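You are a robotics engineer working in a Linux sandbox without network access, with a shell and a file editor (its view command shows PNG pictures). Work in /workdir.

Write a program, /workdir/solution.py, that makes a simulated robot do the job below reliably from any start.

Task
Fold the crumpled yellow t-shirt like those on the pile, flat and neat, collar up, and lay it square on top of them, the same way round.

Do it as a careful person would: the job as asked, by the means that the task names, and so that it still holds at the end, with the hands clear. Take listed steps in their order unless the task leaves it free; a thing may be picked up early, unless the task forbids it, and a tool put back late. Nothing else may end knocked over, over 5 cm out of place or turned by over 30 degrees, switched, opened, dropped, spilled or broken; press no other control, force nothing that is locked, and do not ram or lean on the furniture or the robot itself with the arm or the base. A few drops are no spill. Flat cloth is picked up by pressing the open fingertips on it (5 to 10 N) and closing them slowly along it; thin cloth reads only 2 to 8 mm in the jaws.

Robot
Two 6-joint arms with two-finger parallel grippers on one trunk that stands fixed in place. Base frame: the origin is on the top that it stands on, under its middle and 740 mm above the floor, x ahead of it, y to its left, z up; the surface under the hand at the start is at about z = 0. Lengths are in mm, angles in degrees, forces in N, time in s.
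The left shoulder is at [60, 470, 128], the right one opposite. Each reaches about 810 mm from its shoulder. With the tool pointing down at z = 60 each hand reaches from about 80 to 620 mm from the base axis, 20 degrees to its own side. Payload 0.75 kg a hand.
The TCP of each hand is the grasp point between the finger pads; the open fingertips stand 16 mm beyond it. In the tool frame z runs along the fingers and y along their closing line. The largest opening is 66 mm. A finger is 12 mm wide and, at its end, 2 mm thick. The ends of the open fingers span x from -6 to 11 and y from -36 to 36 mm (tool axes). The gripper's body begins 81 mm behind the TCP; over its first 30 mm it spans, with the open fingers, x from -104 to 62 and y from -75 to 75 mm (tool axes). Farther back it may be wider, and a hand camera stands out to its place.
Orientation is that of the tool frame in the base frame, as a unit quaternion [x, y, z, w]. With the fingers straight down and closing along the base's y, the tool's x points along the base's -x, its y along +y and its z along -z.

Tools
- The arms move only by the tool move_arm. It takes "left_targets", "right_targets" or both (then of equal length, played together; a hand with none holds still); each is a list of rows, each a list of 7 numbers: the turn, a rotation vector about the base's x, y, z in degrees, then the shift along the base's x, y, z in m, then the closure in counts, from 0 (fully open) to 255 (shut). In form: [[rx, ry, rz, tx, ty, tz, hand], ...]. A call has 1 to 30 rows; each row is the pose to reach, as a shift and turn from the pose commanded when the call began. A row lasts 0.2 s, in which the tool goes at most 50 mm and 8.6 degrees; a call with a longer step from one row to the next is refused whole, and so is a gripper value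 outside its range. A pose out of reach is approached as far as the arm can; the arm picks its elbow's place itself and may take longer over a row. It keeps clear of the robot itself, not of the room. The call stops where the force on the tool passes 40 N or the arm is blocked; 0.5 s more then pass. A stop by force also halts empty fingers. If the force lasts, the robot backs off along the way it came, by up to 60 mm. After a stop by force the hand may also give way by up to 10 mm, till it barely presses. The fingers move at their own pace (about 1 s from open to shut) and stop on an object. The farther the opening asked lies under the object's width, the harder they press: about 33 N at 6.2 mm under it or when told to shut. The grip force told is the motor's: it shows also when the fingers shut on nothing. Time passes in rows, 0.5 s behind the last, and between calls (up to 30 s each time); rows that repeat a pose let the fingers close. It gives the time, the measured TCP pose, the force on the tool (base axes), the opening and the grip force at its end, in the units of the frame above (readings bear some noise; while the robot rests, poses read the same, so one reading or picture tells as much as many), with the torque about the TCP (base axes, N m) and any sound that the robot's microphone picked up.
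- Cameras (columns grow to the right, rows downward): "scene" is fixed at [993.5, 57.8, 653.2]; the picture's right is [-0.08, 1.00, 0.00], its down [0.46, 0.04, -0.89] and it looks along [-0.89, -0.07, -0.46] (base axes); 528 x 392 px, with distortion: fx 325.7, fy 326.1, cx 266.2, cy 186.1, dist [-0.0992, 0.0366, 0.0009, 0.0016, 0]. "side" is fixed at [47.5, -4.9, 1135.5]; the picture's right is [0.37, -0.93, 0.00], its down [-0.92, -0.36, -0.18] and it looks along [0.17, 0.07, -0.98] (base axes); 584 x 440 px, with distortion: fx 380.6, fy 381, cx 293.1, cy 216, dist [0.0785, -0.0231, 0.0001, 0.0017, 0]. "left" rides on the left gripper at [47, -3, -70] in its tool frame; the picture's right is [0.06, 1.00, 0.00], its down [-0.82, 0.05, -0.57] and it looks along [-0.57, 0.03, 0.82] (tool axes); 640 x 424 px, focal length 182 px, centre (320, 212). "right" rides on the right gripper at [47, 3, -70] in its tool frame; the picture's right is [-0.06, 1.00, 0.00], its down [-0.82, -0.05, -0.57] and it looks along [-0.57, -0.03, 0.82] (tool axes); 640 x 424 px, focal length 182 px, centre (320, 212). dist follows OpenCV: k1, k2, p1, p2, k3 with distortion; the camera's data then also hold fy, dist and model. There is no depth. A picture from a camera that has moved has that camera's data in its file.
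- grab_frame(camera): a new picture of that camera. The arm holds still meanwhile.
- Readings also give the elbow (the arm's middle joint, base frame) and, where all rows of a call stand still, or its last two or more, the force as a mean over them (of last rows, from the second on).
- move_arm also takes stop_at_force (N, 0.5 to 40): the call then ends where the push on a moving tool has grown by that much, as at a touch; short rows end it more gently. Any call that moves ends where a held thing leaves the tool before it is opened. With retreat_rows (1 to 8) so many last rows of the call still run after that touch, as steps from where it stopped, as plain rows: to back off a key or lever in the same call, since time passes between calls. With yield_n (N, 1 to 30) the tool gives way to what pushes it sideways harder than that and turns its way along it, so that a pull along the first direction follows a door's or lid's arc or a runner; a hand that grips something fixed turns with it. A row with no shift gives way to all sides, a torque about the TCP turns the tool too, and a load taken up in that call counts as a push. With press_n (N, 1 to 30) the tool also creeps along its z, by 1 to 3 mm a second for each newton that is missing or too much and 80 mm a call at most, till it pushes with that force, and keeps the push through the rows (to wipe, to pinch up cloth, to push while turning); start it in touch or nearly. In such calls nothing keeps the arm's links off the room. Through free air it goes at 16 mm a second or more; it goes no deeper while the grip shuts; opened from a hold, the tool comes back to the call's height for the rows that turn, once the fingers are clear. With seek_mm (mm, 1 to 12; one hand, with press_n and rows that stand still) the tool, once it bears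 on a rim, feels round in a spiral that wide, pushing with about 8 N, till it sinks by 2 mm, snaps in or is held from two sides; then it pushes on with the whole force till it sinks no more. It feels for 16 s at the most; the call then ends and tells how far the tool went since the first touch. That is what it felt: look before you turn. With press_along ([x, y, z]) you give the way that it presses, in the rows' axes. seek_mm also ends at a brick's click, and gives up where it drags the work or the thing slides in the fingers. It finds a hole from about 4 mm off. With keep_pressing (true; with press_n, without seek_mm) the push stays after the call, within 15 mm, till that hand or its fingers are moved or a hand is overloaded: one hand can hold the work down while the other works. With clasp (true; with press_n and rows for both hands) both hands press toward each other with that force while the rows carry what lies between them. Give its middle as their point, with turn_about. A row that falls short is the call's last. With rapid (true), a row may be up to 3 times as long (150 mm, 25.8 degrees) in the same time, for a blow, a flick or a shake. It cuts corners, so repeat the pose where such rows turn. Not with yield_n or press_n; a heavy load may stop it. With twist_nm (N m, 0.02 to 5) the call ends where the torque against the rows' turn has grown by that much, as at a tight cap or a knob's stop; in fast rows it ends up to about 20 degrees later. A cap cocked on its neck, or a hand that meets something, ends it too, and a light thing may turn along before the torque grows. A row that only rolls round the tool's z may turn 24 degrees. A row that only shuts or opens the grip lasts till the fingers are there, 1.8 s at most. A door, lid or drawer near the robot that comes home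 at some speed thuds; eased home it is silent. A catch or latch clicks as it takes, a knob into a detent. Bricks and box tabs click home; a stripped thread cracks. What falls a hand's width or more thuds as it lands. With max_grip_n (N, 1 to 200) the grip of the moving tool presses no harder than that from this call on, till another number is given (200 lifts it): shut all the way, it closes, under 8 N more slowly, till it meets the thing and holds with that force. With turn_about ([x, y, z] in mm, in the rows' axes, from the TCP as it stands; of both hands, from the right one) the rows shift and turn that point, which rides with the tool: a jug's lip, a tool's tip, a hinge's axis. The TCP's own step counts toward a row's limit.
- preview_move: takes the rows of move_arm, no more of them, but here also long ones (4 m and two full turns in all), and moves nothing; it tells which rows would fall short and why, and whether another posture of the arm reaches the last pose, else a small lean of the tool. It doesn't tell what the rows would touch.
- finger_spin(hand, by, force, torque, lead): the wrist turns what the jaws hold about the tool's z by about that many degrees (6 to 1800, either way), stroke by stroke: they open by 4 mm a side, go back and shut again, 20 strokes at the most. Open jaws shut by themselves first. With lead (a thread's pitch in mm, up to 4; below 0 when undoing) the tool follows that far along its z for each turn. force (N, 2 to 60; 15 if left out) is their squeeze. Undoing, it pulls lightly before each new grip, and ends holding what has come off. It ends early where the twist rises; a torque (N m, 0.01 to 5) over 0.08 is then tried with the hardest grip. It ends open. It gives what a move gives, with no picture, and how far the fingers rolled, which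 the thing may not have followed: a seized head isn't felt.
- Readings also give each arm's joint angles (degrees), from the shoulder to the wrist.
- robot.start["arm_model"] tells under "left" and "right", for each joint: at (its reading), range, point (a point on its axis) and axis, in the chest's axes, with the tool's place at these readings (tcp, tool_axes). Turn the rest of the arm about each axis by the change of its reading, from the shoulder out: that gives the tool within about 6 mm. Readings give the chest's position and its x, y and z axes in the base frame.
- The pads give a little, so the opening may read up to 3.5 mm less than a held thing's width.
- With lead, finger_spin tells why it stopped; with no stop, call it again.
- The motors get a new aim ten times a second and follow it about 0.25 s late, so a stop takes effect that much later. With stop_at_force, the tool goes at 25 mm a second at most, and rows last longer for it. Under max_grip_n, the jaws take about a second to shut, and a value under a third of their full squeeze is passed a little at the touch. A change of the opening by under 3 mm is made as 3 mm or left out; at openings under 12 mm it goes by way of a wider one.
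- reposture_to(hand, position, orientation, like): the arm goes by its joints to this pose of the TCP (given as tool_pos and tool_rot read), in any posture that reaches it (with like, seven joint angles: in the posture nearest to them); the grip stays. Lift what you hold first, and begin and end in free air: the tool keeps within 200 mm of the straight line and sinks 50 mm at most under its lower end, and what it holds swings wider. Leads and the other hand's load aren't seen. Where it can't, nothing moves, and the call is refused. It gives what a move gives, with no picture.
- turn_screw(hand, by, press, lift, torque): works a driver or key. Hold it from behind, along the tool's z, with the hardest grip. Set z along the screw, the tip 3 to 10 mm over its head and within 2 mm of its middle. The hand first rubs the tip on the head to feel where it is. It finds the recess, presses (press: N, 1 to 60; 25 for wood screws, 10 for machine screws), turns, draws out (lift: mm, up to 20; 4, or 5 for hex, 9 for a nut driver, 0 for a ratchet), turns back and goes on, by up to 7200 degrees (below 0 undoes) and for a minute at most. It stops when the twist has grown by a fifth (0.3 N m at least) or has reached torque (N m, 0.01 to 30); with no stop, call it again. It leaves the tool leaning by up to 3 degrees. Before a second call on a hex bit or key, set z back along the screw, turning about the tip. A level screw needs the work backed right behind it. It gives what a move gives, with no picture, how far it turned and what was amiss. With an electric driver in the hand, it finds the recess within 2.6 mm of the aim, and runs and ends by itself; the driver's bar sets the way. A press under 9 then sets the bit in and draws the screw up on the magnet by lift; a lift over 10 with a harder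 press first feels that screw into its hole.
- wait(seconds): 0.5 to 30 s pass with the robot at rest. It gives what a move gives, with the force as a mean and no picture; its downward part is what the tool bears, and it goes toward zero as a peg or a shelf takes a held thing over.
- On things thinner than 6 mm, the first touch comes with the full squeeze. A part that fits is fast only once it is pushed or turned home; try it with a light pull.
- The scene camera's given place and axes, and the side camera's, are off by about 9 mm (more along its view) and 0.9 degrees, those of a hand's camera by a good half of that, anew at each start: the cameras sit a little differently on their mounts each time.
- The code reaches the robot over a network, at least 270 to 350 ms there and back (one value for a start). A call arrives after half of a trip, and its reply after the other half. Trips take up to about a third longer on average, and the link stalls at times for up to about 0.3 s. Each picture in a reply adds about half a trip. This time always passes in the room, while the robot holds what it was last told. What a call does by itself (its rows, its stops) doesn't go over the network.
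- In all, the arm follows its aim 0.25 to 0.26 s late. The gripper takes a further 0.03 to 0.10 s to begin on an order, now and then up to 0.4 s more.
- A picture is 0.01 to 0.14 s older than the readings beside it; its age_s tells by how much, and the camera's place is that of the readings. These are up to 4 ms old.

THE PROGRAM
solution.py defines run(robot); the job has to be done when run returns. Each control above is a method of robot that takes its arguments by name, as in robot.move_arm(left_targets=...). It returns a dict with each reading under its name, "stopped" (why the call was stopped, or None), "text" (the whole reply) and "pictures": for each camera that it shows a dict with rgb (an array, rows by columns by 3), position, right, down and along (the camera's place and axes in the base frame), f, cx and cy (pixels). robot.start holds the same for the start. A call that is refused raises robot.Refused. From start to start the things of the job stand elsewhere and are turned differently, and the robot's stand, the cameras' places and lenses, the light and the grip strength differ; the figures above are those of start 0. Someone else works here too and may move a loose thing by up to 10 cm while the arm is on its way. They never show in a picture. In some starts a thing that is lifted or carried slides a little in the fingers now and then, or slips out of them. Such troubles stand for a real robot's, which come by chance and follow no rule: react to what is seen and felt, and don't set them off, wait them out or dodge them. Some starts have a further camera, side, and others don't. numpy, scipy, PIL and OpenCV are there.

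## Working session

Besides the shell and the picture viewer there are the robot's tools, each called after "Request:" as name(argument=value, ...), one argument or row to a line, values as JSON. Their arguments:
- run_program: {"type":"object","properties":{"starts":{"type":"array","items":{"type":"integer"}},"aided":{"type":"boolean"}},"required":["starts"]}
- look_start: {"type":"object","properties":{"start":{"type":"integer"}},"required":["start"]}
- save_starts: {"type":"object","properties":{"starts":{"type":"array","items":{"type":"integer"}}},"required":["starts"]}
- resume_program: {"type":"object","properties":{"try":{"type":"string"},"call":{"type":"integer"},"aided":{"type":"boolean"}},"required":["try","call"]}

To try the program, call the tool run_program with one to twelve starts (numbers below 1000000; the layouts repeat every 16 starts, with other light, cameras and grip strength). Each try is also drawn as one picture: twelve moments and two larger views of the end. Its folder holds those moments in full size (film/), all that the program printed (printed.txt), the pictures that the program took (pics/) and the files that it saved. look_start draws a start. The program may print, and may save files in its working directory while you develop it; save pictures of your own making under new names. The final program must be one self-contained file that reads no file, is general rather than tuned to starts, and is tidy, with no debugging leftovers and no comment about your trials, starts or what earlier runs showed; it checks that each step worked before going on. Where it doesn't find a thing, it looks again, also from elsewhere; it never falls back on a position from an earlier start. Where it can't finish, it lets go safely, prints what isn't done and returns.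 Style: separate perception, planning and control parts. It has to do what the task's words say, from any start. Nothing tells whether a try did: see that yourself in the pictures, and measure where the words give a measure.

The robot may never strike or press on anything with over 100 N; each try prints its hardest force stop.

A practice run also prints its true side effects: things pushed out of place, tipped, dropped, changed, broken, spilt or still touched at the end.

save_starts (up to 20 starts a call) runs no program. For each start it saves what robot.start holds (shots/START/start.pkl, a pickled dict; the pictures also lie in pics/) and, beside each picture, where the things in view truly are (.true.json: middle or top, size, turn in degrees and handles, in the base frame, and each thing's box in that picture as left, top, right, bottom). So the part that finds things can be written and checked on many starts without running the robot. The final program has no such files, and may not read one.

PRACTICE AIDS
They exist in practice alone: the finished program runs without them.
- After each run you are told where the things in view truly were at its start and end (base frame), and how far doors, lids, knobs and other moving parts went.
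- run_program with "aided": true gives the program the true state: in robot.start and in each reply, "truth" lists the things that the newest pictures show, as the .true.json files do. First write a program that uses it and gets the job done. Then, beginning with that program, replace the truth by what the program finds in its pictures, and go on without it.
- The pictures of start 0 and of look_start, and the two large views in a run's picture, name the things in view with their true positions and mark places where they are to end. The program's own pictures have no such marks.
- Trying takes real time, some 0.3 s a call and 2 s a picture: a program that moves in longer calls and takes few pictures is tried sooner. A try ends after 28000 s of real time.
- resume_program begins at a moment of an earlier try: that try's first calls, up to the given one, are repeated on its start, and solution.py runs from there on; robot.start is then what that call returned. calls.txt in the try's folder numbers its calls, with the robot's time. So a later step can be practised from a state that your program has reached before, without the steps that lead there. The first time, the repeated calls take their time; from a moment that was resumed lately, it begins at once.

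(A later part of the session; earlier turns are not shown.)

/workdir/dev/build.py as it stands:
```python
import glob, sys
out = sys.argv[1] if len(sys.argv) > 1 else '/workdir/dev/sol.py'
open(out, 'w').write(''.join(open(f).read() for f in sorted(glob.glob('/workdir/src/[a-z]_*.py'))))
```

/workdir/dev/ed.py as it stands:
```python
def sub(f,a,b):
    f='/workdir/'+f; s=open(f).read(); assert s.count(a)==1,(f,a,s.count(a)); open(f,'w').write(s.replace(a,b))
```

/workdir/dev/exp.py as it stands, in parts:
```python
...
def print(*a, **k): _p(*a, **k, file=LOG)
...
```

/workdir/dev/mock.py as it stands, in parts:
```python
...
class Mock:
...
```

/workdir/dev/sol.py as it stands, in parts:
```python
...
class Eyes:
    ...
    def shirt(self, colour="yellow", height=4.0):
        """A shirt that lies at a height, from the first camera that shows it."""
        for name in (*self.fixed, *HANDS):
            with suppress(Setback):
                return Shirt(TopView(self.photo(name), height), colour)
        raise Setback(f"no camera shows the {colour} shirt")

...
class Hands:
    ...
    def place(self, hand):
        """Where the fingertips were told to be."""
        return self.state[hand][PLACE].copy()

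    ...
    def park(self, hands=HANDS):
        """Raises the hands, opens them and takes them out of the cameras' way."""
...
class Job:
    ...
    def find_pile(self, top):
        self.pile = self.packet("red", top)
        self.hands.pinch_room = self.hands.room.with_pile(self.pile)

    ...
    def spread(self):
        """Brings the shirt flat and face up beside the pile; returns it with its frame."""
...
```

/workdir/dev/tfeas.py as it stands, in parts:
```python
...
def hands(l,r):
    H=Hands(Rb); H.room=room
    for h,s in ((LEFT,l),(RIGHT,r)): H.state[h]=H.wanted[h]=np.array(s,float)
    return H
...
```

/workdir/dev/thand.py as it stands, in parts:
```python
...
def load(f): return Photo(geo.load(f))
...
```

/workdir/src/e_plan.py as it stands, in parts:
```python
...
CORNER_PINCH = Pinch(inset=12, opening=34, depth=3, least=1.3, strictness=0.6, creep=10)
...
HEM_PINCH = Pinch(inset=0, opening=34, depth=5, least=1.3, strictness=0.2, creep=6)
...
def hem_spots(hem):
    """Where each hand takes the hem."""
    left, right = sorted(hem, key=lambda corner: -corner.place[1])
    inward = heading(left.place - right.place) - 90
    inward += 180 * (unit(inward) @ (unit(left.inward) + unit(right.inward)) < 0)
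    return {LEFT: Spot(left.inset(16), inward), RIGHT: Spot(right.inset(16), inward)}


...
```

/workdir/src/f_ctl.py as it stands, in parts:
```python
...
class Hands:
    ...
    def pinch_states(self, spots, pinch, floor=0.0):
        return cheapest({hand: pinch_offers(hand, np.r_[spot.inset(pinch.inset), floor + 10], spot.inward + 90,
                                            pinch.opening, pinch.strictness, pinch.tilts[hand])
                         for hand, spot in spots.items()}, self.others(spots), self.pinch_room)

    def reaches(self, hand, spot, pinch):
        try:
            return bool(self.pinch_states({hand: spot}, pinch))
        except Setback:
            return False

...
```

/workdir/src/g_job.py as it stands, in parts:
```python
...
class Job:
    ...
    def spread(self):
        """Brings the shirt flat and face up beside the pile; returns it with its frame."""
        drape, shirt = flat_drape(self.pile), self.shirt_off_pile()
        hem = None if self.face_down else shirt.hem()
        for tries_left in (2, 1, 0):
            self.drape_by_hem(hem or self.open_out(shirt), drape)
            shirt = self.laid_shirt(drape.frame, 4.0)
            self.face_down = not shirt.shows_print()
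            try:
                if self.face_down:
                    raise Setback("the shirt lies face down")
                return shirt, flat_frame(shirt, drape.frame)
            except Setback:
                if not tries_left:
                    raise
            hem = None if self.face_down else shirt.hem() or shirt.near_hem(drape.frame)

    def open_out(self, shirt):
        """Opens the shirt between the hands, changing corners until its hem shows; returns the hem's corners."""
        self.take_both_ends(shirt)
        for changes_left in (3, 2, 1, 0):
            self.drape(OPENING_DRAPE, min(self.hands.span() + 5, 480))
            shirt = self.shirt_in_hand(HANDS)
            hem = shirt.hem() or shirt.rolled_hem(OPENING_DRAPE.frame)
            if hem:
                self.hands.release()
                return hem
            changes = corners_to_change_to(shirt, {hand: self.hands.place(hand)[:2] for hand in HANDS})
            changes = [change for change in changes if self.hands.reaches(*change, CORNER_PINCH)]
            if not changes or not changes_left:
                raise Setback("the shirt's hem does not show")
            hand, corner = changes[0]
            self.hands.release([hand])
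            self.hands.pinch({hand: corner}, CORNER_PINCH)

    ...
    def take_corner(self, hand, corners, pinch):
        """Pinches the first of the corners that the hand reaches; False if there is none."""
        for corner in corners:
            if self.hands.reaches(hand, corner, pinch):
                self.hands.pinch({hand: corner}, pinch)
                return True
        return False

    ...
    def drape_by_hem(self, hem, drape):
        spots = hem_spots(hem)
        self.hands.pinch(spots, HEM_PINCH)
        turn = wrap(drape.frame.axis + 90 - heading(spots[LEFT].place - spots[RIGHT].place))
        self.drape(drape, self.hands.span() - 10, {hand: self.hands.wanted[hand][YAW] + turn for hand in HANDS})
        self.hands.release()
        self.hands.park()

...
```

View /workdir/view/b.png

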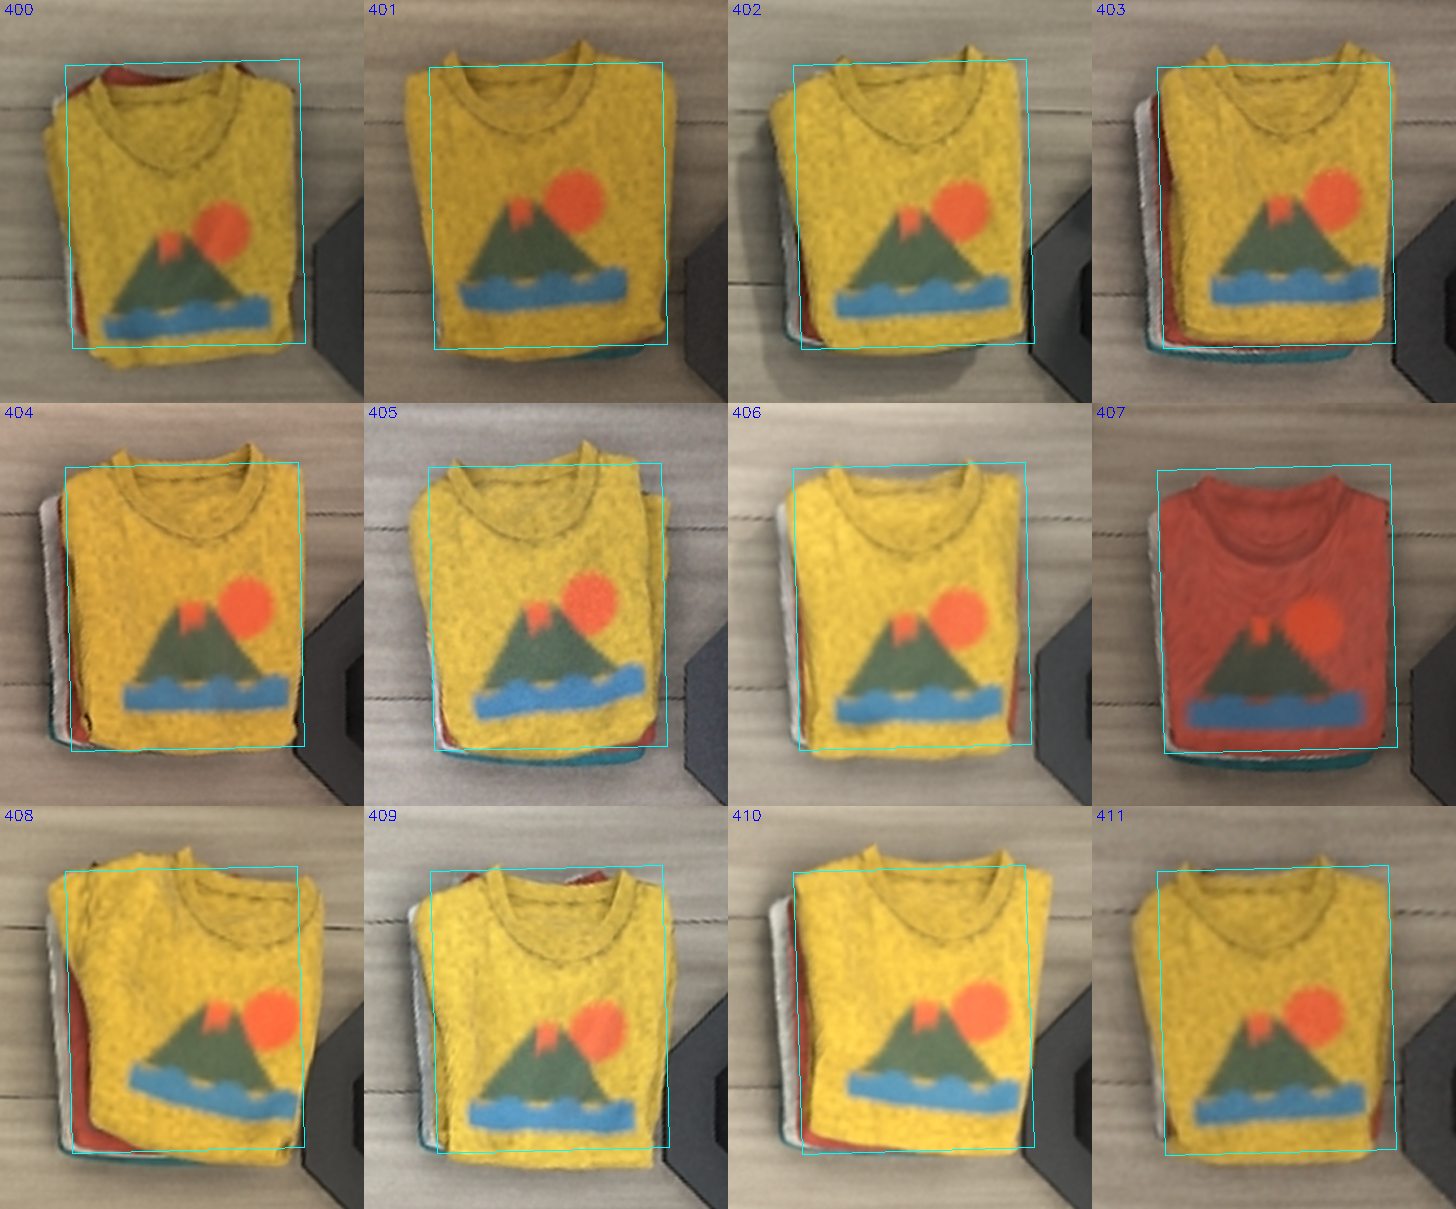

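```bash
cd /workdir; for d in runs/036_*; do echo "$d $(stat -c '%w | %y' $d | cut -c12-19,50-57) first $(ls -tr --time-style=+%T -l $d/pics | sed -n 2p | awk '{print $6}') last $(ls -t --time-style=+%T -l $d/pics | sed -n 2p | awk '{print $6}')"; done; ls runs/036_start407/pics | tail -70 | grep png | tr '\n' ' '; echo; tail -75 runs/036_start407/calls.txt | cut -c1-110 | head -24; grep -n "def reaches" -B12 -A32 src/f_ctl.py; grep -n "def hem_spots" -A14 src/e_plan.py; cat dev/vm.py
```

```text
runs/036_start400 15:53:2316:35:16 first 00:00:00 last 00:00:00
runs/036_start401 15:54:1018:57:24 first 00:00:00 last 00:00:00
runs/036_start402 15:54:1216:36:00 first 00:00:00 last 00:00:00
runs/036_start403 15:54:1016:18:51 first 00:00:00 last 00:00:00
runs/036_start404 15:54:1816:43:15 first 00:00:00 last 00:00:00
runs/036_start405 15:54:1116:46:51 first 00:00:00 last 00:00:00
runs/036_start406 15:53:2016:54:46 first 00:00:00 last 00:00:00
runs/036_start407 15:53:2217:03:40 first 00:00:00 last 00:00:00
runs/036_start408 15:53:2318:31:26 first 00:00:00 last 00:00:00
runs/036_start409 15:53:2316:18:03 first 00:00:00 last 00:00:00
runs/036_start410 15:54:1218:48:44 first 00:00:00 last 00:00:00
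runs/036_start411 15:53:2216:20:02 first 00:00:00 last 00:00:00
199_left.png 200_right.png 209_side.png 212_side.png 213_side.png 220_side.png 225_side.png 231_side.png 238_side.png 242_side.png 243_side.png 244_side.png 245_side.png 246_side.png 247_side.png 248_side.png 249_side.png 250_side.png 251_side.png 252_side.png 253_side.png 254_side.png 255_side.png 256_side.png 257_side.png 258_side.png 259_side.png 260_side.png 261_side.png 262_side.png 263_side.png 264_side.png 265_side.png 266_side.png 267_side.png 
152 386.7 s move_arm
153 388.9 s move_arm
154 391.8 s move_arm
155 392.1 s grab_frame
156 392.8 s grab_frame
157 396.4 s move_arm
158 398.2 s move_arm
159 398.6 s grab_frame
160 399.1 s grab_frame
161 401.9 s move_arm
162 402.3 s grab_frame
163 402.8 s grab_frame
164 405.7 s move_arm
165 409.1 s move_arm
166 410.1 s move_arm
167 411.6 s move_arm
168 412.9 s move_arm
169 414.4 s move_arm
170 416.0 s move_arm
171 416.3 s grab_frame
172 419.7 s move_arm
173 422.8 s move_arm
174 423.2 s grab_frame
175 423.8 s grab_frame
123-            if pushes[-1] > np.median(pushes) + 6:
124-                break
125-        height += self.lag(hand)[2] + DENT
126-        self.move({hand: [Goal((*place, 150))]}, pace=1.5)
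127-        self.park([hand])
128-        return height
129-
130-    def pinch_states(self, spots, pinch, floor=0.0):
131-        return cheapest({hand: pinch_offers(hand, np.r_[spot.inset(pinch.inset), floor + 10], spot.inward + 90,
132-                                            pinch.opening, pinch.strictness, pinch.tilts[hand])
133-                         for hand, spot in spots.items()}, self.others(spots), self.pinch_room)
134-
135:    def reaches(self, hand, spot, pinch):
136-        try:
137-            return bool(self.pinch_states({hand: spot}, pinch))
138-        except Setback:
139-            return False
140-
141-    def approach(self, states, floor):
142-        """Brings the fingertips down to just above their places."""
143-        self.move({hand: [Goal((None, None, max(self.place(hand)[2], floor + 85))),
144-                          Goal((*state[:2], floor + 85), state[YAW], state[LEAN], state[OPENING]),
145-                          Goal((None, None, floor + 22), rows=2)] for hand, state in states.items()}, pace=2)
146-
147-    def pinch(self, spots, pinch, floor=0.0):
148-        """Presses the open fingertips on the cloth and closes them; again, and firmer, where they catch too little."""
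149-        for attempt in range(3):
150-            states = self.pinch_states(spots, pinch, floor)
151-            if attempt:
152-                self.move({hand: [Goal(opening=pinch.opening), Goal((*state[:2], floor + 26), state[YAW], state[LEAN])]
153-                           for hand, state in states.items()}, pace=2)
154-            else:
155-                self.approach(states, floor)
156-            aims = {hand: state[:2] - 0.8 * np.clip(self.lag(hand)[:2], -8, 8) for hand, state in states.items()}
157-            self.move({hand: [Goal((*aim, floor - pinch.depth), rows=2), Goal(), Goal(opening=0),
158-                              Goal((*aim, floor + LIFT))] for hand, aim in aims.items()}, rigid=True)
159-            spots = {hand: spot for hand, spot in spots.items()
160-                     if self.width(hand) <= pinch.least and not (attempt and self.holds(hand))}
161-            if not spots:
162-                return
163-            pinch = pinch._replace(inset=pinch.inset + pinch.creep, opening=min(OPEN, pinch.opening + 10),
164-                                   depth=pinch.depth + 4)
165-        raise Setback("the fingers did not catch the cloth")
166-
167-    def release(self, hands=HANDS, opening=34):
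100:def hem_spots(hem):
101-    """Where each hand takes the hem."""
102-    left, right = sorted(hem, key=lambda corner: -corner.place[1])
103-    inward = heading(left.place - right.place) - 90
104-    inward += 180 * (unit(inward) @ (unit(left.inward) + unit(right.inward)) < 0)
105-    return {LEFT: Spot(left.inset(16), inward), RIGHT: Spot(right.inset(16), inward)}
106-
107-
108-def hanging_paths(start):
109-    """The left hand lets the shirt hang free, then lays it in a line across the table."""
110-    top = np.array([370, -10, 570])
111-    rise = [Goal(start + (0, 0, 20)), Goal((*(0.6 * start + 0.4 * top)[:2], 280), bearing(LEFT, start), (0, 0)),
112-            Goal(top, bearing(LEFT, top))]
113-    return rise, [Goal((370, -15, 510)), Goal((350, 260, 280), -45), Goal((335, 480, 80)), Goal((330, 540, 25))]
114-
import sys; sys.path.insert(0, '/workdir/dev')
from spy import *
sol.SLACKS = (1e9,)*3; sol.TIME_LIMIT = 10
def reach(H, rows, rapid):
    for h in rows[0]:
        b = Stances(h, [r[h] for r in rows]).balls; x = (b[..., 0]+BALL_RADII)[b[..., 2]-BALL_RADII < 240]
        if len(x) and x.max() > 600: log('REACH', h, round(x.max()))
before(sol.Hands, 'play', reach)
sol.Room.BEYOND_VIEW = 400
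```

```bash
cd /workdir; python3 - <<'E'
import sys; sys.path.insert(0,'dev')
from ed import sub
sub('src/f_ctl.py','''    def reaches(self, hand, spot, pinch):
        try:
            return bool(self.pinch_states({hand: spot}, pinch))
''','''    def reaches(self, spots, pinch):
        try:
            return bool(self.pinch_states(spots, pinch))
''')
sub('src/g_job.py','''self.hands.reaches(*change, CORNER_PINCH)''','''self.hands.reaches(dict([change]), CORNER_PINCH)''')
sub('src/g_job.py','''self.hands.reaches(hand, corner, pinch)''','''self.hands.reaches({hand: corner}, pinch)''')
sub('src/g_job.py','''        for tries_left in (2, 1, 0):
            self.drape_by_hem(hem or self.open_out(shirt), drape)
''','''        for tries_left in (2, 1, 0):
            in_reach = hem and self.hands.reaches(hem_spots(hem), HEM_PINCH)
            self.drape_by_hem(hem if in_reach else self.open_out(shirt), drape)
''')
E
python3 dev/build.py; grep -n "reaches(" src/*.py; grep -n "def corners_to_change_to" -A16 src/e_plan.py; grep -n "def catch_flaws" -A6 src/e_plan.py; grep -n "def hem(" -A22 src/c_shape.py; grep -n "class Eyes" -A40 src/c_shape.py; sed -n 1,40p src/f_ctl.py; cat dev/mock.py
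```

```text
src/f_ctl.py:135:    def reaches(self, spots, pinch):
src/g_job.py:107:            in_reach = hem and self.hands.reaches(hem_spots(hem), HEM_PINCH)
src/g_job.py:131:            changes = [change for change in changes if self.hands.reaches(dict([change]), CORNER_PINCH)]
src/g_job.py:159:            if self.hands.reaches({hand: corner}, pinch):
90:def corners_to_change_to(shirt, holds):
91-    """(hand, corner) for the corners that hung low; sharp ones far from the other hand's hold come first."""
92-    merits = {}
93-    for corner in shirt.corners_off_collar():
94-        depth = OPENING_DRAPE.frame.local(corner.place)[1]
95-        for hand, other in permutations(HANDS) if depth > 130 else ():
96-            merits[hand, corner] = length(corner.place - holds[other]) + 0.3 * depth - 500 * corner.share
97-    return sorted(merits, key=merits.get, reverse=True)
98-
99-
100-def hem_spots(hem):
101-    """Where each hand takes the hem."""
102-    left, right = sorted(hem, key=lambda corner: -corner.place[1])
103-    inward = heading(left.place - right.place) - 90
104-    inward += 180 * (unit(inward) @ (unit(left.inward) + unit(right.inward)) < 0)
105-    return {LEFT: Spot(left.inset(16), inward), RIGHT: Spot(right.inset(16), inward)}
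106-
207:def catch_flaws(widths):
208-    """What may be amiss with the thickness that each hand has caught of the strip, as a share of what is allowed."""
209-    return {f"the {hand} hand did not catch the strip with its flap": abs(width - 6.4) / 1.9
210-            for hand, width in widths.items()}
211-
212-
213-def carrying_paths(route, bed, top, grip, axis):
140:    def hem(self):
141-        """The two corners of the hem, or None."""
142-        pairs = [(first, second) for first, second in permutations(self.corners(), 2)
143-                 if 278 < length(first.place - second.place) < 335 and self.is_hem(first.place, second.place)]
144-        return min(pairs, key=lambda pair: pair[0].share + pair[1].share, default=None)
145-
146-    def far_corners(self, frame):
147-        local = frame.local(self.points)
148-        far = local[:, 1] > local[:, 1].max() - 110
149-        return [self.corner_at(self.points[far][np.argmax(local[far] @ (side, 1))]) for side in (-1, 1)]
150-
151-    def near_hem(self, frame):
152-        """The near corners of a shirt draped from the frame's origin, if its print stands upright; or None."""
153-        collar = self.collar_heading()
154-        if collar is None or abs(wrap(collar - frame.axis)) > 30:
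155-            return None
156-        return self.far_corners(Frame(frame.origin, frame.axis + 180))
157-
158-    def rolled_hem(self, frame):
159-        """The far corners of a shirt draped from the frame's origin, if it ends straight and body-wide; or None."""
160-        if frame.local(self.points)[:, 1].max() < 265:
161-            return None
162-        sides = np.array([self.sides(frame, v) for v in (150, 200, 250)])
243:class Eyes:
244-    """Takes the pictures. A fixed camera is calibrated by its first one."""
245-
246-    def __init__(self, robot):
247-        self.robot = robot
248-        self.fixed = [name for name in ("side", "scene") if name in robot.start["pictures"]]
249-        self.corrections = {}
250-
251-    def photo(self, name):
252-        photo = Photo(self.robot.grab_frame(camera=name)["pictures"][name], name)
253-        if name in self.corrections:
254-            photo.correction = self.corrections[name]
255-        elif name in self.fixed:
256-            photo.calibrate()
257-            self.corrections[name] = photo.correction
258-        return photo
259-
260-    def shirt(self, colour="yellow", height=4.0):
261-        """A shirt that lies at a height, from the first camera that shows it."""
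262-        for name in (*self.fixed, *HANDS):
263-            with suppress(Setback):
264-                return Shirt(TopView(self.photo(name), height), colour)
265-        raise Setback(f"no camera shows the {colour} shirt")
266-
267-    def completed(self, shirt):
268-        """A shirt on the table, with what the scene camera shows of it where the side camera does not."""
269-        if shirt.view.camera != "side" or shirt.view.shows(grown(shirt.mask, 4)):
270-            return shirt
271-        photo = self.photo("scene")
272-        with suppress(Setback):
273-            fit_camera(photo, shirt)
274-        shirt.view.fill_in(TopView(photo, shirt.view.height))
275-        return Shirt(shirt.view, shirt.colour)
# ======================================================================================
# Control: the hands
# ======================================================================================

ROW_SHIFT, ROW_TURN, MAX_ROWS = 49.0, 8.4, 30
DENT = 8.0              # how far under the top of folded cloth a fingertip that rests on it is read


def rows_along(route, pace, least):
    """Evenly timed rows along a route of {hand: state}, none longer than the pace allows."""
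    states = {hand: np.array([stop[hand] for stop in route]) for hand in route[0]}
    effort = np.zeros(len(route) - 1)
    for hand in states:
        stances = Stances(hand, states[hand])
        turns = np.degrees((stances.rotation[1:] * stances.rotation[:-1].inv()).magnitude())
        effort = np.max([effort, length(np.diff(stances.tcp, axis=0)) / ROW_SHIFT, turns / ROW_TURN], axis=0)
    effort = np.r_[0, np.cumsum(effort / pace + 1e-6)]
    count = max(least, int(np.ceil(1.02 * effort[-1])))
    return [{hand: np.array([np.interp(done, effort, column) for column in states[hand].T]) for hand in states}
            for done in np.linspace(0, effort[-1], count + 1)[1:]]


class Hands:
    """Moves the two hands along fingertip paths.

    It keeps each hand's wanted state and its commanded one, which leans as far as the arm needs."""

    def __init__(self, robot):
        self.robot, self.reply = robot, robot.start
        self.room = self.pinch_room = Room()
        self.wanted, self.state = {}, {}
        for hand in HANDS:
            self.adopt_reading(hand, 0.0 if self.reply[f"{hand}_finger_force"] > 5 else min(OPEN, self.width(hand)))

    def width(self, hand):
        return self.reply[f"{hand}_gripper_width"]

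    def holds(self, hand):
        return self.state[hand][OPENING] == 0 and self.width(hand) > 0.7

"""Mock robot on the local cloth model."""
import sys, os, pickle, json, time, numpy as np, cv2
sys.path.insert(0, '/workdir/dev')
from scipy.spatial.transform import Rotation as R
import cloth, geo, ctl
H = ('left', 'right')
def box(c, M, half):
    s = np.array([[i, j, k] for i in (-1, 1) for j in (-1, 1) for k in (-1, 1)])*half
    v = c + s@M.T
    return v[[[0,1,3],[0,3,2],[4,5,7],[4,7,6],[0,1,5],[0,5,4],[2,3,7],[2,7,6],[0,2,6],[0,6,4],[1,3,7],[1,7,5]]]
def link(a, b, w):
    z = (b-a)/np.linalg.norm(b-a); x = np.cross(z, [0.01, 0.02, 1]); x /= np.linalg.norm(x)
    return box((a+b)/2, np.c_[x, np.cross(z, x), z], [w, w, np.linalg.norm(b-a)/2])
class Mock:
    class Refused(Exception): pass
    def __init__(s, start, seed=0, flat=None, slip=0, true_camera=None, **kw):
        s.rng = np.random.default_rng(seed); s.c = cloth.Cloth(**kw); s.t = 0; s.slip = slip; s.calls = 0
        st = pickle.load(open(f'/workdir/shots/{start}/start.pkl', 'rb')); s.cams = st['pictures']; s.bg = {}; s.true = {}
        y = [t for t in json.load(open(f'/workdir/shots/{start}/pics/000_side.true.json'))['things'] if 'yellow' in t['name']][0]
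        for k in ('side', 'scene'):
            c = s.cams[k]; m = np.zeros(c['rgb'].shape[:2], np.uint8); a = np.linspace(0, 6.28, 30)
            hsv = cv2.cvtColor(c['rgb'], cv2.COLOR_RGB2HSV_FULL)
            cv2.fillConvexPoly(m, cv2.convexHull(np.vstack([geo.project(c, np.c_[y['centre'][0]+145*np.cos(a), y['centre'][1]+145*np.sin(a), 0*a+z]) for z in (0, 60)]).astype(np.int32)), 1)
            q = ((hsv[..., 1] > 100) & (hsv[..., 0] > 22) & (hsv[..., 0] < 45) & (m > 0)).astype(np.uint8); m[:] = 0
            if q.any(): cv2.fillConvexPoly(m, cv2.convexHull(cv2.findNonZero(q)), 1)
            s.bg[k] = cv2.inpaint(c['rgb'], cv2.dilate(m, np.ones((9, 9))), 5, cv2.INPAINT_TELEA)
            s.true[k] = true_camera(c) if true_camera else c
        s.cp = {h: np.array(st[h+'_tool_pos']) for h in H}; s.cr = {h: R.from_quat(st[h+'_tool_rot']) for h in H}
        s.p = dict(s.cp); s.r = dict(s.cr); s.cw = {h: 66. for h in H}; s.w = dict(s.cw); s.hold = {h: None for h in H}; s.F = {h: 0 for h in H}
        s.err = {h: np.r_[s.rng.normal(0, 2.5, 2), 0] for h in H}; s.tex = cloth.texture(); s.quiet = 0; s.frames = []
        c = s.c; a = s.rng.uniform(0, 360)
        if flat is not None:
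            x, yy, a, up = flat; uv = (c.uv-(0, 200))*(1 if up else -1, 1)
            c.X[:] = R.from_euler('z', a-90, degrees=True).apply(np.c_[uv, 0*uv[:, 0]+1.5])+(x, yy, 0)
        else:
            c.X[:] = R.from_euler('z', a, degrees=True).apply(np.c_[(c.uv-(0, 200))*(s.rng.choice([-1, 1]), 1), 0*c.uv[:, 0]+1.5])+(330, 150, 0)
            k = [s.rng.integers(len(c.X))]; p = c.X[k].copy(); top = np.array([[330, 150, 480]]); c.P[5] = 6
            for i in range(90): c.step(k, p+(top-p)*min(1, i/60))
            for i in range(70): c.step(k, top-[20*np.sin(i/6), 20*np.cos(i/9)-20, 400*i/70])
            for i in range(40): c.step()
            c.P[5] = 3; c.X[:, :2] += np.array(y['centre'][:2])+(40, 0)-c.X[:, :2].mean(0); c.V[:] = 0
        s.start = {**st, **s.reply(), 'pictures': {k: s.picture(k) for k in ('side', 'scene')}}
    def truth(s):
        k = s.c.X[s.c.keys].round().tolist()
        return [dict(name='yellow t-shirt', own_corners=k[:4], neck=k[4], lies_open=0, top_z=round(s.c.X[:, 2].max()))]
    def reply(s, stopped=None):
        d = dict(stopped=stopped, text='', t=round(s.t, 1), pictures={}, truth=s.truth())
        for h in H:
            d.update({h+'_tool_pos': s.p[h].round(1).tolist(), h+'_tool_rot': s.r[h].as_quat().tolist(), h+'_wrist_force': [0, 0, round(s.F[h], 1)], h+'_gripper_width': round(s.w[h], 1), h+'_finger_force': 25*(s.cw[h] < 1)})
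        return d
    def support(s, p):
        P = s.c.P; return P[14] if P[10] < p[0] < P[11] and P[12] < p[1] < P[13] else 0
    def tick(s):
        s.t += 0.02; idx = []; tg = []; X = s.c.X; near = False; lost = None
        for h in H:
            s.p[h] = s.p[h]+(s.cp[h]-s.p[h])*0.13; s.r[h] = R.from_rotvec((s.cr[h]*s.r[h].inv()).as_rotvec()*0.13)*s.r[h]
            M = s.r[h].as_matrix(); tip = s.p[h]+16*M[:, 2]; low = tip[2]+min(11*M[2, 0], -6*M[2, 0])-abs(M[2, 1])*s.w[h]/2; fl = s.support(tip)
            loc = (X-s.p[h]-s.err[h])@M; G = s.hold[h]
            under = (np.hypot(*(X[:, :2]-tip[:2]).T) < 14) & (X[:, 2] < fl+30)
            fl += 0 if G or s.cw[h] < 1 else min(under.sum(), 6)*1.
            s.F[h] = max(0, fl-(s.cp[h][2]-s.p[h][2]+low))*2 if low < fl+0.5 else 0
            if low < fl: s.p[h] = s.p[h]+(0, 0, fl-low)
            w0 = s.w[h]; s.w[h] += np.clip(s.cw[h]-w0, -1.4, 1.4)
            if G is None and s.cw[h] < w0-0.5 and w0 > 15 and low < fl+4:
                k = np.nonzero((abs(loc[:, 0]-2.5) < 13) & (abs(loc[:, 1]) < w0/2+4) & (loc[:, 2] > -25))[0]
                if len(k) and w0 > 15: G = s.hold[h] = dict(k=k, loc=loc[k], w0=w0, wmin=min(2+len(k)*0.5, 12), share=1.)
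            if G and s.cw[h] > G['w0']*G['share']+4 and s.w[h] > G['wmin']+5: G = s.hold[h] = None
            if G and s.slip and s.w[h] < G['wmin']+1 and low > 80 and s.rng.random() < s.slip*0.02: G = s.hold[h] = None; lost = h
            if G:
                s.w[h] = max(s.w[h], G['wmin']); f = G['share'] = min(G['share'], s.w[h]/G['w0']); q = G['loc'].copy(); g = np.sqrt(1-f*f)
                up = np.maximum(G['w0']/2-abs(q[:, 1]), 0); lay = 16-q[:, 2]
                q[:, 1] = q[:, 1]*f+np.sign(q[:, 1])*g*(1+0.5*(lay-lay.min())); q[:, 2] -= up*g*0.9
                idx += list(G['k']); tg += list(s.p[h]+s.err[h]+q@M.T)
        if idx or s.quiet < 25:
            s.c.step(np.array(idx, int), np.array(tg)); s.quiet = 0 if idx else s.quiet+1 if np.percentile(abs(s.c.V), 97)/s.c.P[0] < 12 else 0
            if s.quiet == 25: s.c.V[:] = 0
        return lost
    def run_for(s, T):
        for _ in range(round(T/0.02)): s.tick()
    def move_arm(s, left_targets=None, right_targets=None, rapid=False, **kw):
        s.calls += 1; rows = {h: np.array(v, float) for h, v in zip(H, (left_targets, right_targets)) if v is not None}; k = 3 if rapid else 1
        assert len({len(v) for v in rows.values()}) == 1 and all(1 <= len(v) <= 30 for v in rows.values())
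        P = {}; Q = {}; W = {}
        for h, v in rows.items():
            P[h] = np.vstack([s.cp[h], s.cp[h]+1000*v[:, 3:6]]); Q[h] = [s.cr[h]]+[R.from_rotvec(a, degrees=True)*s.cr[h] for a in v[:, :3]]; W[h] = 66*(1-v[:, 6]/255)
            assert np.linalg.norm(np.diff(P[h], axis=0), axis=1).max() <= 50*k and 0 <= v[:, 6].min() and v[:, 6].max() <= 255
            assert max(np.degrees((a*b.inv()).magnitude()) for a, b in zip(Q[h], Q[h][1:])) <= 8.6*k
            for p, q in zip(P[h][1:], Q[h][1:]):
                d, j = ctl.ik(h, p, q)
                if d > 596 or j[1] > 69 or abs(j[4]) > 124 or abs(j[3]) > 110 or abs(j[5]) > 172: print('MOCK reach', h, p, d, j)
        s.run_for(0.16); stopped = None
        for i in range(len(next(iter(rows.values())))):
            for f in np.arange(1, 11)/10:
                for h in rows:
                    s.cp[h] = P[h][i]*(1-f)+P[h][i+1]*f; s.cr[h] = R.from_rotvec((Q[h][i+1]*Q[h][i].inv()).as_rotvec()*f)*Q[h][i]; s.cw[h] = W[h][i]
                lost = s.tick()
                if lost: stopped = f'stopped in row {i} ({lost} hand): the held thing left the tool; the commanded pose is now the measured one'
            if all(np.allclose(P[h][i], P[h][i+1]) for h in rows):
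                for _ in range(50):
                    if all(abs(s.w[h]-s.cw[h]) < 1 or (s.hold[h] and s.w[h] <= s.hold[h]['wmin']) for h in rows): break
                    s.tick()
            if s.hold['left'] and s.hold['right']:
                a, b = s.hold['left']['k'], s.hold['right']['k']
                ex = (np.linalg.norm(s.c.X[a][:, None]-s.c.X[b], axis=2)-np.linalg.norm(s.c.uv[a][:, None]-s.c.uv[b], axis=2)).max()
                if ex > 18: print('MOCK overstretch', round(ex))
            if stopped: break
        s.run_for(0.5)
        if stopped: s.cp = dict(s.p); s.cr = dict(s.r)
        r = s.reply(stopped); s.run_for(0.18); s.frames.append(s.film()); return r
    def wait(s, seconds): s.run_for(seconds); return s.reply()
    def scene_tris(s):
        out = []
        for h in H:
            M = s.r[h].as_matrix(); p = s.p[h]+s.err[h]; w = p-200*M[:, 2]; d, j = ctl.ik(h, s.p[h], s.r[h])
            out += [box(p+M@[2, y*(s.w[h]/2+4), -32], M, [7, 4, 48]) for y in (-1, 1)]+[box(p+M@[0, 0, -97], M, [25, 70, 16]), box(p+M@[-70, 0, -95], M, [25, 22, 16]), link(p-110*M[:, 2], w, 28)]
            if j is not None:
                a, b = np.radians([j[0], j[1]+11.3]); e = ctl.SH[h]+306*np.array([np.sin(b)*np.cos(a), np.sin(b)*np.sin(a), np.cos(b)]); out += [link(e, w, 26), link(ctl.SH[h], e, 20)]
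        return np.vstack(out)
    def render(s, c, bg):
        X, T = s.c.X, s.c.T; tri = np.vstack([X[T], s.scene_tris()]); hh, ww = bg.shape[:2]
        G = cloth.raster(np.concatenate([geo.project(c, tri)*2+0.5, ((tri-c['position'])@c['along'])[..., None]], -1), 2*ww, 2*hh)
        im = cv2.resize(bg, (2*ww, 2*hh)); k = G[..., 1].round().astype(int); im[k >= len(T)] = (52, 52, 54); m = (k >= 0) & (k < len(T))
        k = k[m]; b = np.c_[1-G[m][:, 2]-G[m][:, 3], G[m][:, 2:]]; uv = np.einsum('ij,ijk->ik', b, s.c.uv[T[k]])
        n = np.cross(X[T[:, 1]]-X[T[:, 0]], X[T[:, 2]]-X[T[:, 0]]); vn = 0*X
        for i in range(3): np.add.at(vn, T[:, i], n)
        vn /= np.linalg.norm(vn, axis=1)[:, None]; front = (n*(c['position']-X[T[:, 0]])).sum(1)[k] > 0
        N = np.einsum('ij,ijk->ik', b, vn[T[k]]); u, v = (uv[:, 0]+260).astype(int), uv[:, 1].astype(int).clip(0)
        col = np.where(front[:, None], s.tex[0][v, u], s.tex[1][v, u])*(0.55+0.45*abs(N[:, 2:]))
        z = np.zeros(m.shape, np.float32); z[m] = np.einsum('ij,ij->i', b, X[T[k], 2]); ao = 1-np.clip((cv2.GaussianBlur(z, (0, 0), 5)-z)*0.06, 0, 0.4)
        im[m] = col; im = cv2.resize((im*ao[..., None]).astype(np.float32), (ww, hh), interpolation=cv2.INTER_AREA)
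        return np.clip(cv2.GaussianBlur(im, (0, 0), 0.6)+s.rng.normal(0, 2, im.shape), 0, 255).astype(np.uint8)
    def film(s):
        c = dict(position=np.array([900., 40, 1000]), right=np.array([0, 1., 0]), down=np.array([0.83, 0, -0.558]), along=np.array([-0.558, 0, -0.83]), f=270, cx=160, cy=125)
        bg = np.full((220, 320, 3), 170, np.uint8); P = s.c.P
        cv2.fillPoly(bg, [geo.project(c, [[P[10], P[12], P[14]], [P[11], P[12], P[14]], [P[11], P[13], P[14]], [P[10], P[13], P[14]]]).astype(np.int32)], (190, 80, 70))
        im = s.render(c, bg); cv2.putText(im, '%d %.0fs x%d' % (s.calls, s.t, s.c.N[6]), (42, 34), 0, .45, (0, 0, 0)); return im
    def picture(s, k):
        if k in s.bg: return {**s.cams[k], 'rgb': s.render(s.true[k], s.bg[k])}
        M = s.r[k].as_matrix(); y = 1 if k == 'left' else -1; c = dict(position=s.p[k]+M@[47, -3*y, -70], right=M@[0, 1., 0], down=M@[-.821, 0, -.571], along=M@[-.571, 0, .821], f=182, cx=320, cy=212)
        u, v = np.meshgrid(np.arange(640.), np.arange(424.)); d = ((u-320)/182)[..., None]*c['right']+((v-212)/182)[..., None]*c['down']+c['along']
        P = c['position']+d*((52-c['position'][2])/np.minimum(d[..., 2:], -0.05)); q = geo.project(s.true['side'], P).astype(np.float32)
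        tris, s.scene_tris = s.scene_tris, lambda: np.zeros((0, 3, 3)); im = s.render(c, cv2.remap(s.bg['side'], q[..., 0], q[..., 1], cv2.INTER_LINEAR)); s.scene_tris = tris
        return {**c, 'rgb': im}
    def grab_frame(s, camera): s.calls += 1; s.run_for(0.4); return dict(pictures={camera: s.picture(camera)}, truth=s.truth(), stopped=None, text='')
    def save_film(s, path, cols=6):
        f = [cv2.resize(a[20:200, 40:280], (200, 150), interpolation=cv2.INTER_AREA) for a in s.frames]; cols = 8; f += [0*f[0]]*(-len(f) % cols)
        cv2.imwrite(path, np.vstack([np.hstack(f[i:i+cols]) for i in range(0, len(f), cols)])[..., ::-1])
if __name__ == '__main__':
    import runpy, traceback
    start = int(sys.argv[1]); kw = eval('dict(%s)' % (sys.argv[3] if len(sys.argv) > 3 else '')); d = f'/workdir/mock/m_start{start}'
    os.system(f'rm -rf {d}; mkdir -p {d}'); src = os.path.abspath(sys.argv[2]); os.chdir(d); t = time.time()
    m = Mock(start, **{'seed': start, **kw})
    try: runpy.run_path(src)['run'](m)
    except Exception: traceback.print_exc()
    m.save_film('film.png'); np.save('X.npy', m.c.X); print('mock', start, 'sim', round(m.t), 'real', round(time.time()-t))
```

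View /workdir/runs/036_start407/pics/267_side.png

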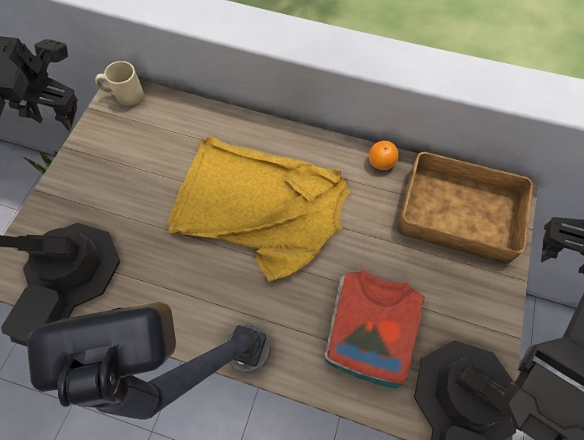

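```bash
cd /workdir; cat > dev/t407.py <<'E'
import sys, json, runpy, numpy as np
sys.path.insert(0, '/workdir/dev')
from PIL import Image
from mock import Mock
P = '/workdir/runs/036_start407/pics/'
import glob
def pic(path):
    meta = json.load(open(path[:-4] + '.json'))
    return {**meta, 'rgb': np.array(Image.open(path).convert('RGB'))}
sides = sorted(glob.glob(P + '*_side.png'))
class Reached(BaseException): pass
for src in ('dev/old/solution36.py', 'dev/sol.py'):
    S = runpy.run_path(src)
    m = Mock(20, flat=(330, 150, 0, 1))
    shown = [sides[1]]
    m.grab_frame = lambda camera: dict(pictures={camera: pic(shown[0])})
    job = S['Job'](m); job.hands.park()
    job.hands.room = S['Room'](job.eyes.shirt().view)
    job.find_pile(62.0)
    shown[0] = sides[-1]
    pinch = job.hands.pinch
    def spy(spots, kind, floor=0.0):
        pinch_states = job.hands.pinch_states(spots, kind, floor)
        raise Reached({h: s.place.round().tolist() for h, s in spots.items()})
    job.hands.pinch = spy
    try: job.spread()
    except Reached as r: print(src, 'goes on to pinch', r)
    except Exception as e: print(src, type(e).__name__, e)
E
(timeout 170 python3 dev/mock.py 20 dev/vm.py 2>&1 | grep -v MOCK | tail -8 > /tmp/m20.txt) & timeout 100 python3 dev/t407.py 2>&1 | grep -v MOCK | tail -12; wait; cat /tmp/m20.txt
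```

```text
dev/old/solution36.py Setback the right hand cannot reach [224. 281.  10.]
dev/sol.py goes on to pinch {'left': [209.0, 288.0]}
Not done: the shirt is not the pile's size; the shirt's edges are off the pile's; the shirt is not smooth
mock 20 sim 136 real 106
```

```bash
cd /workdir; python3 dev/build.py solution.py; diff dev/old/solution36.py solution.py; awk 'length>120' solution.py | wc -l; cmp solution.py dev/sol.py && echo same-as-checked; (cd /tmp && python3 -c "import runpy; print(callable(runpy.run_path('/workdir/solution.py')['run']))"); grep -n "^import\|^from" solution.py; grep -nE "open\(|truth|pickle|imwrite|\.save" solution.py
```

```text
1089c1089
<     def reaches(self, hand, spot, pinch):
---
>     def reaches(self, spots, pinch):
1091c1091
<             return bool(self.pinch_states({hand: spot}, pinch))
---
>             return bool(self.pinch_states(spots, pinch))
1253c1253,1254
<             self.drape_by_hem(hem or self.open_out(shirt), drape)
---
>             in_reach = hem and self.hands.reaches(hem_spots(hem), HEM_PINCH)
>             self.drape_by_hem(hem if in_reach else self.open_out(shirt), drape)
1276c1277
<             changes = [change for change in changes if self.hands.reaches(*change, CORNER_PINCH)]
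---
>             changes = [change for change in changes if self.hands.reaches(dict([change]), CORNER_PINCH)]
1304c1305
<             if self.hands.reaches(hand, corner, pinch):
---
>             if self.hands.reaches({hand: corner}, pinch):
0
same-as-checked
True
10:from collections import namedtuple
11:from contextlib import suppress
12:from functools import partial
13:from itertools import permutations, zip_longest
15:import cv2
16:import numpy as np
17:from scipy import ndimage
18:from scipy.optimize import least_squares
19:from scipy.spatial.distance import cdist
20:from scipy.spatial.transform import Rotation
```

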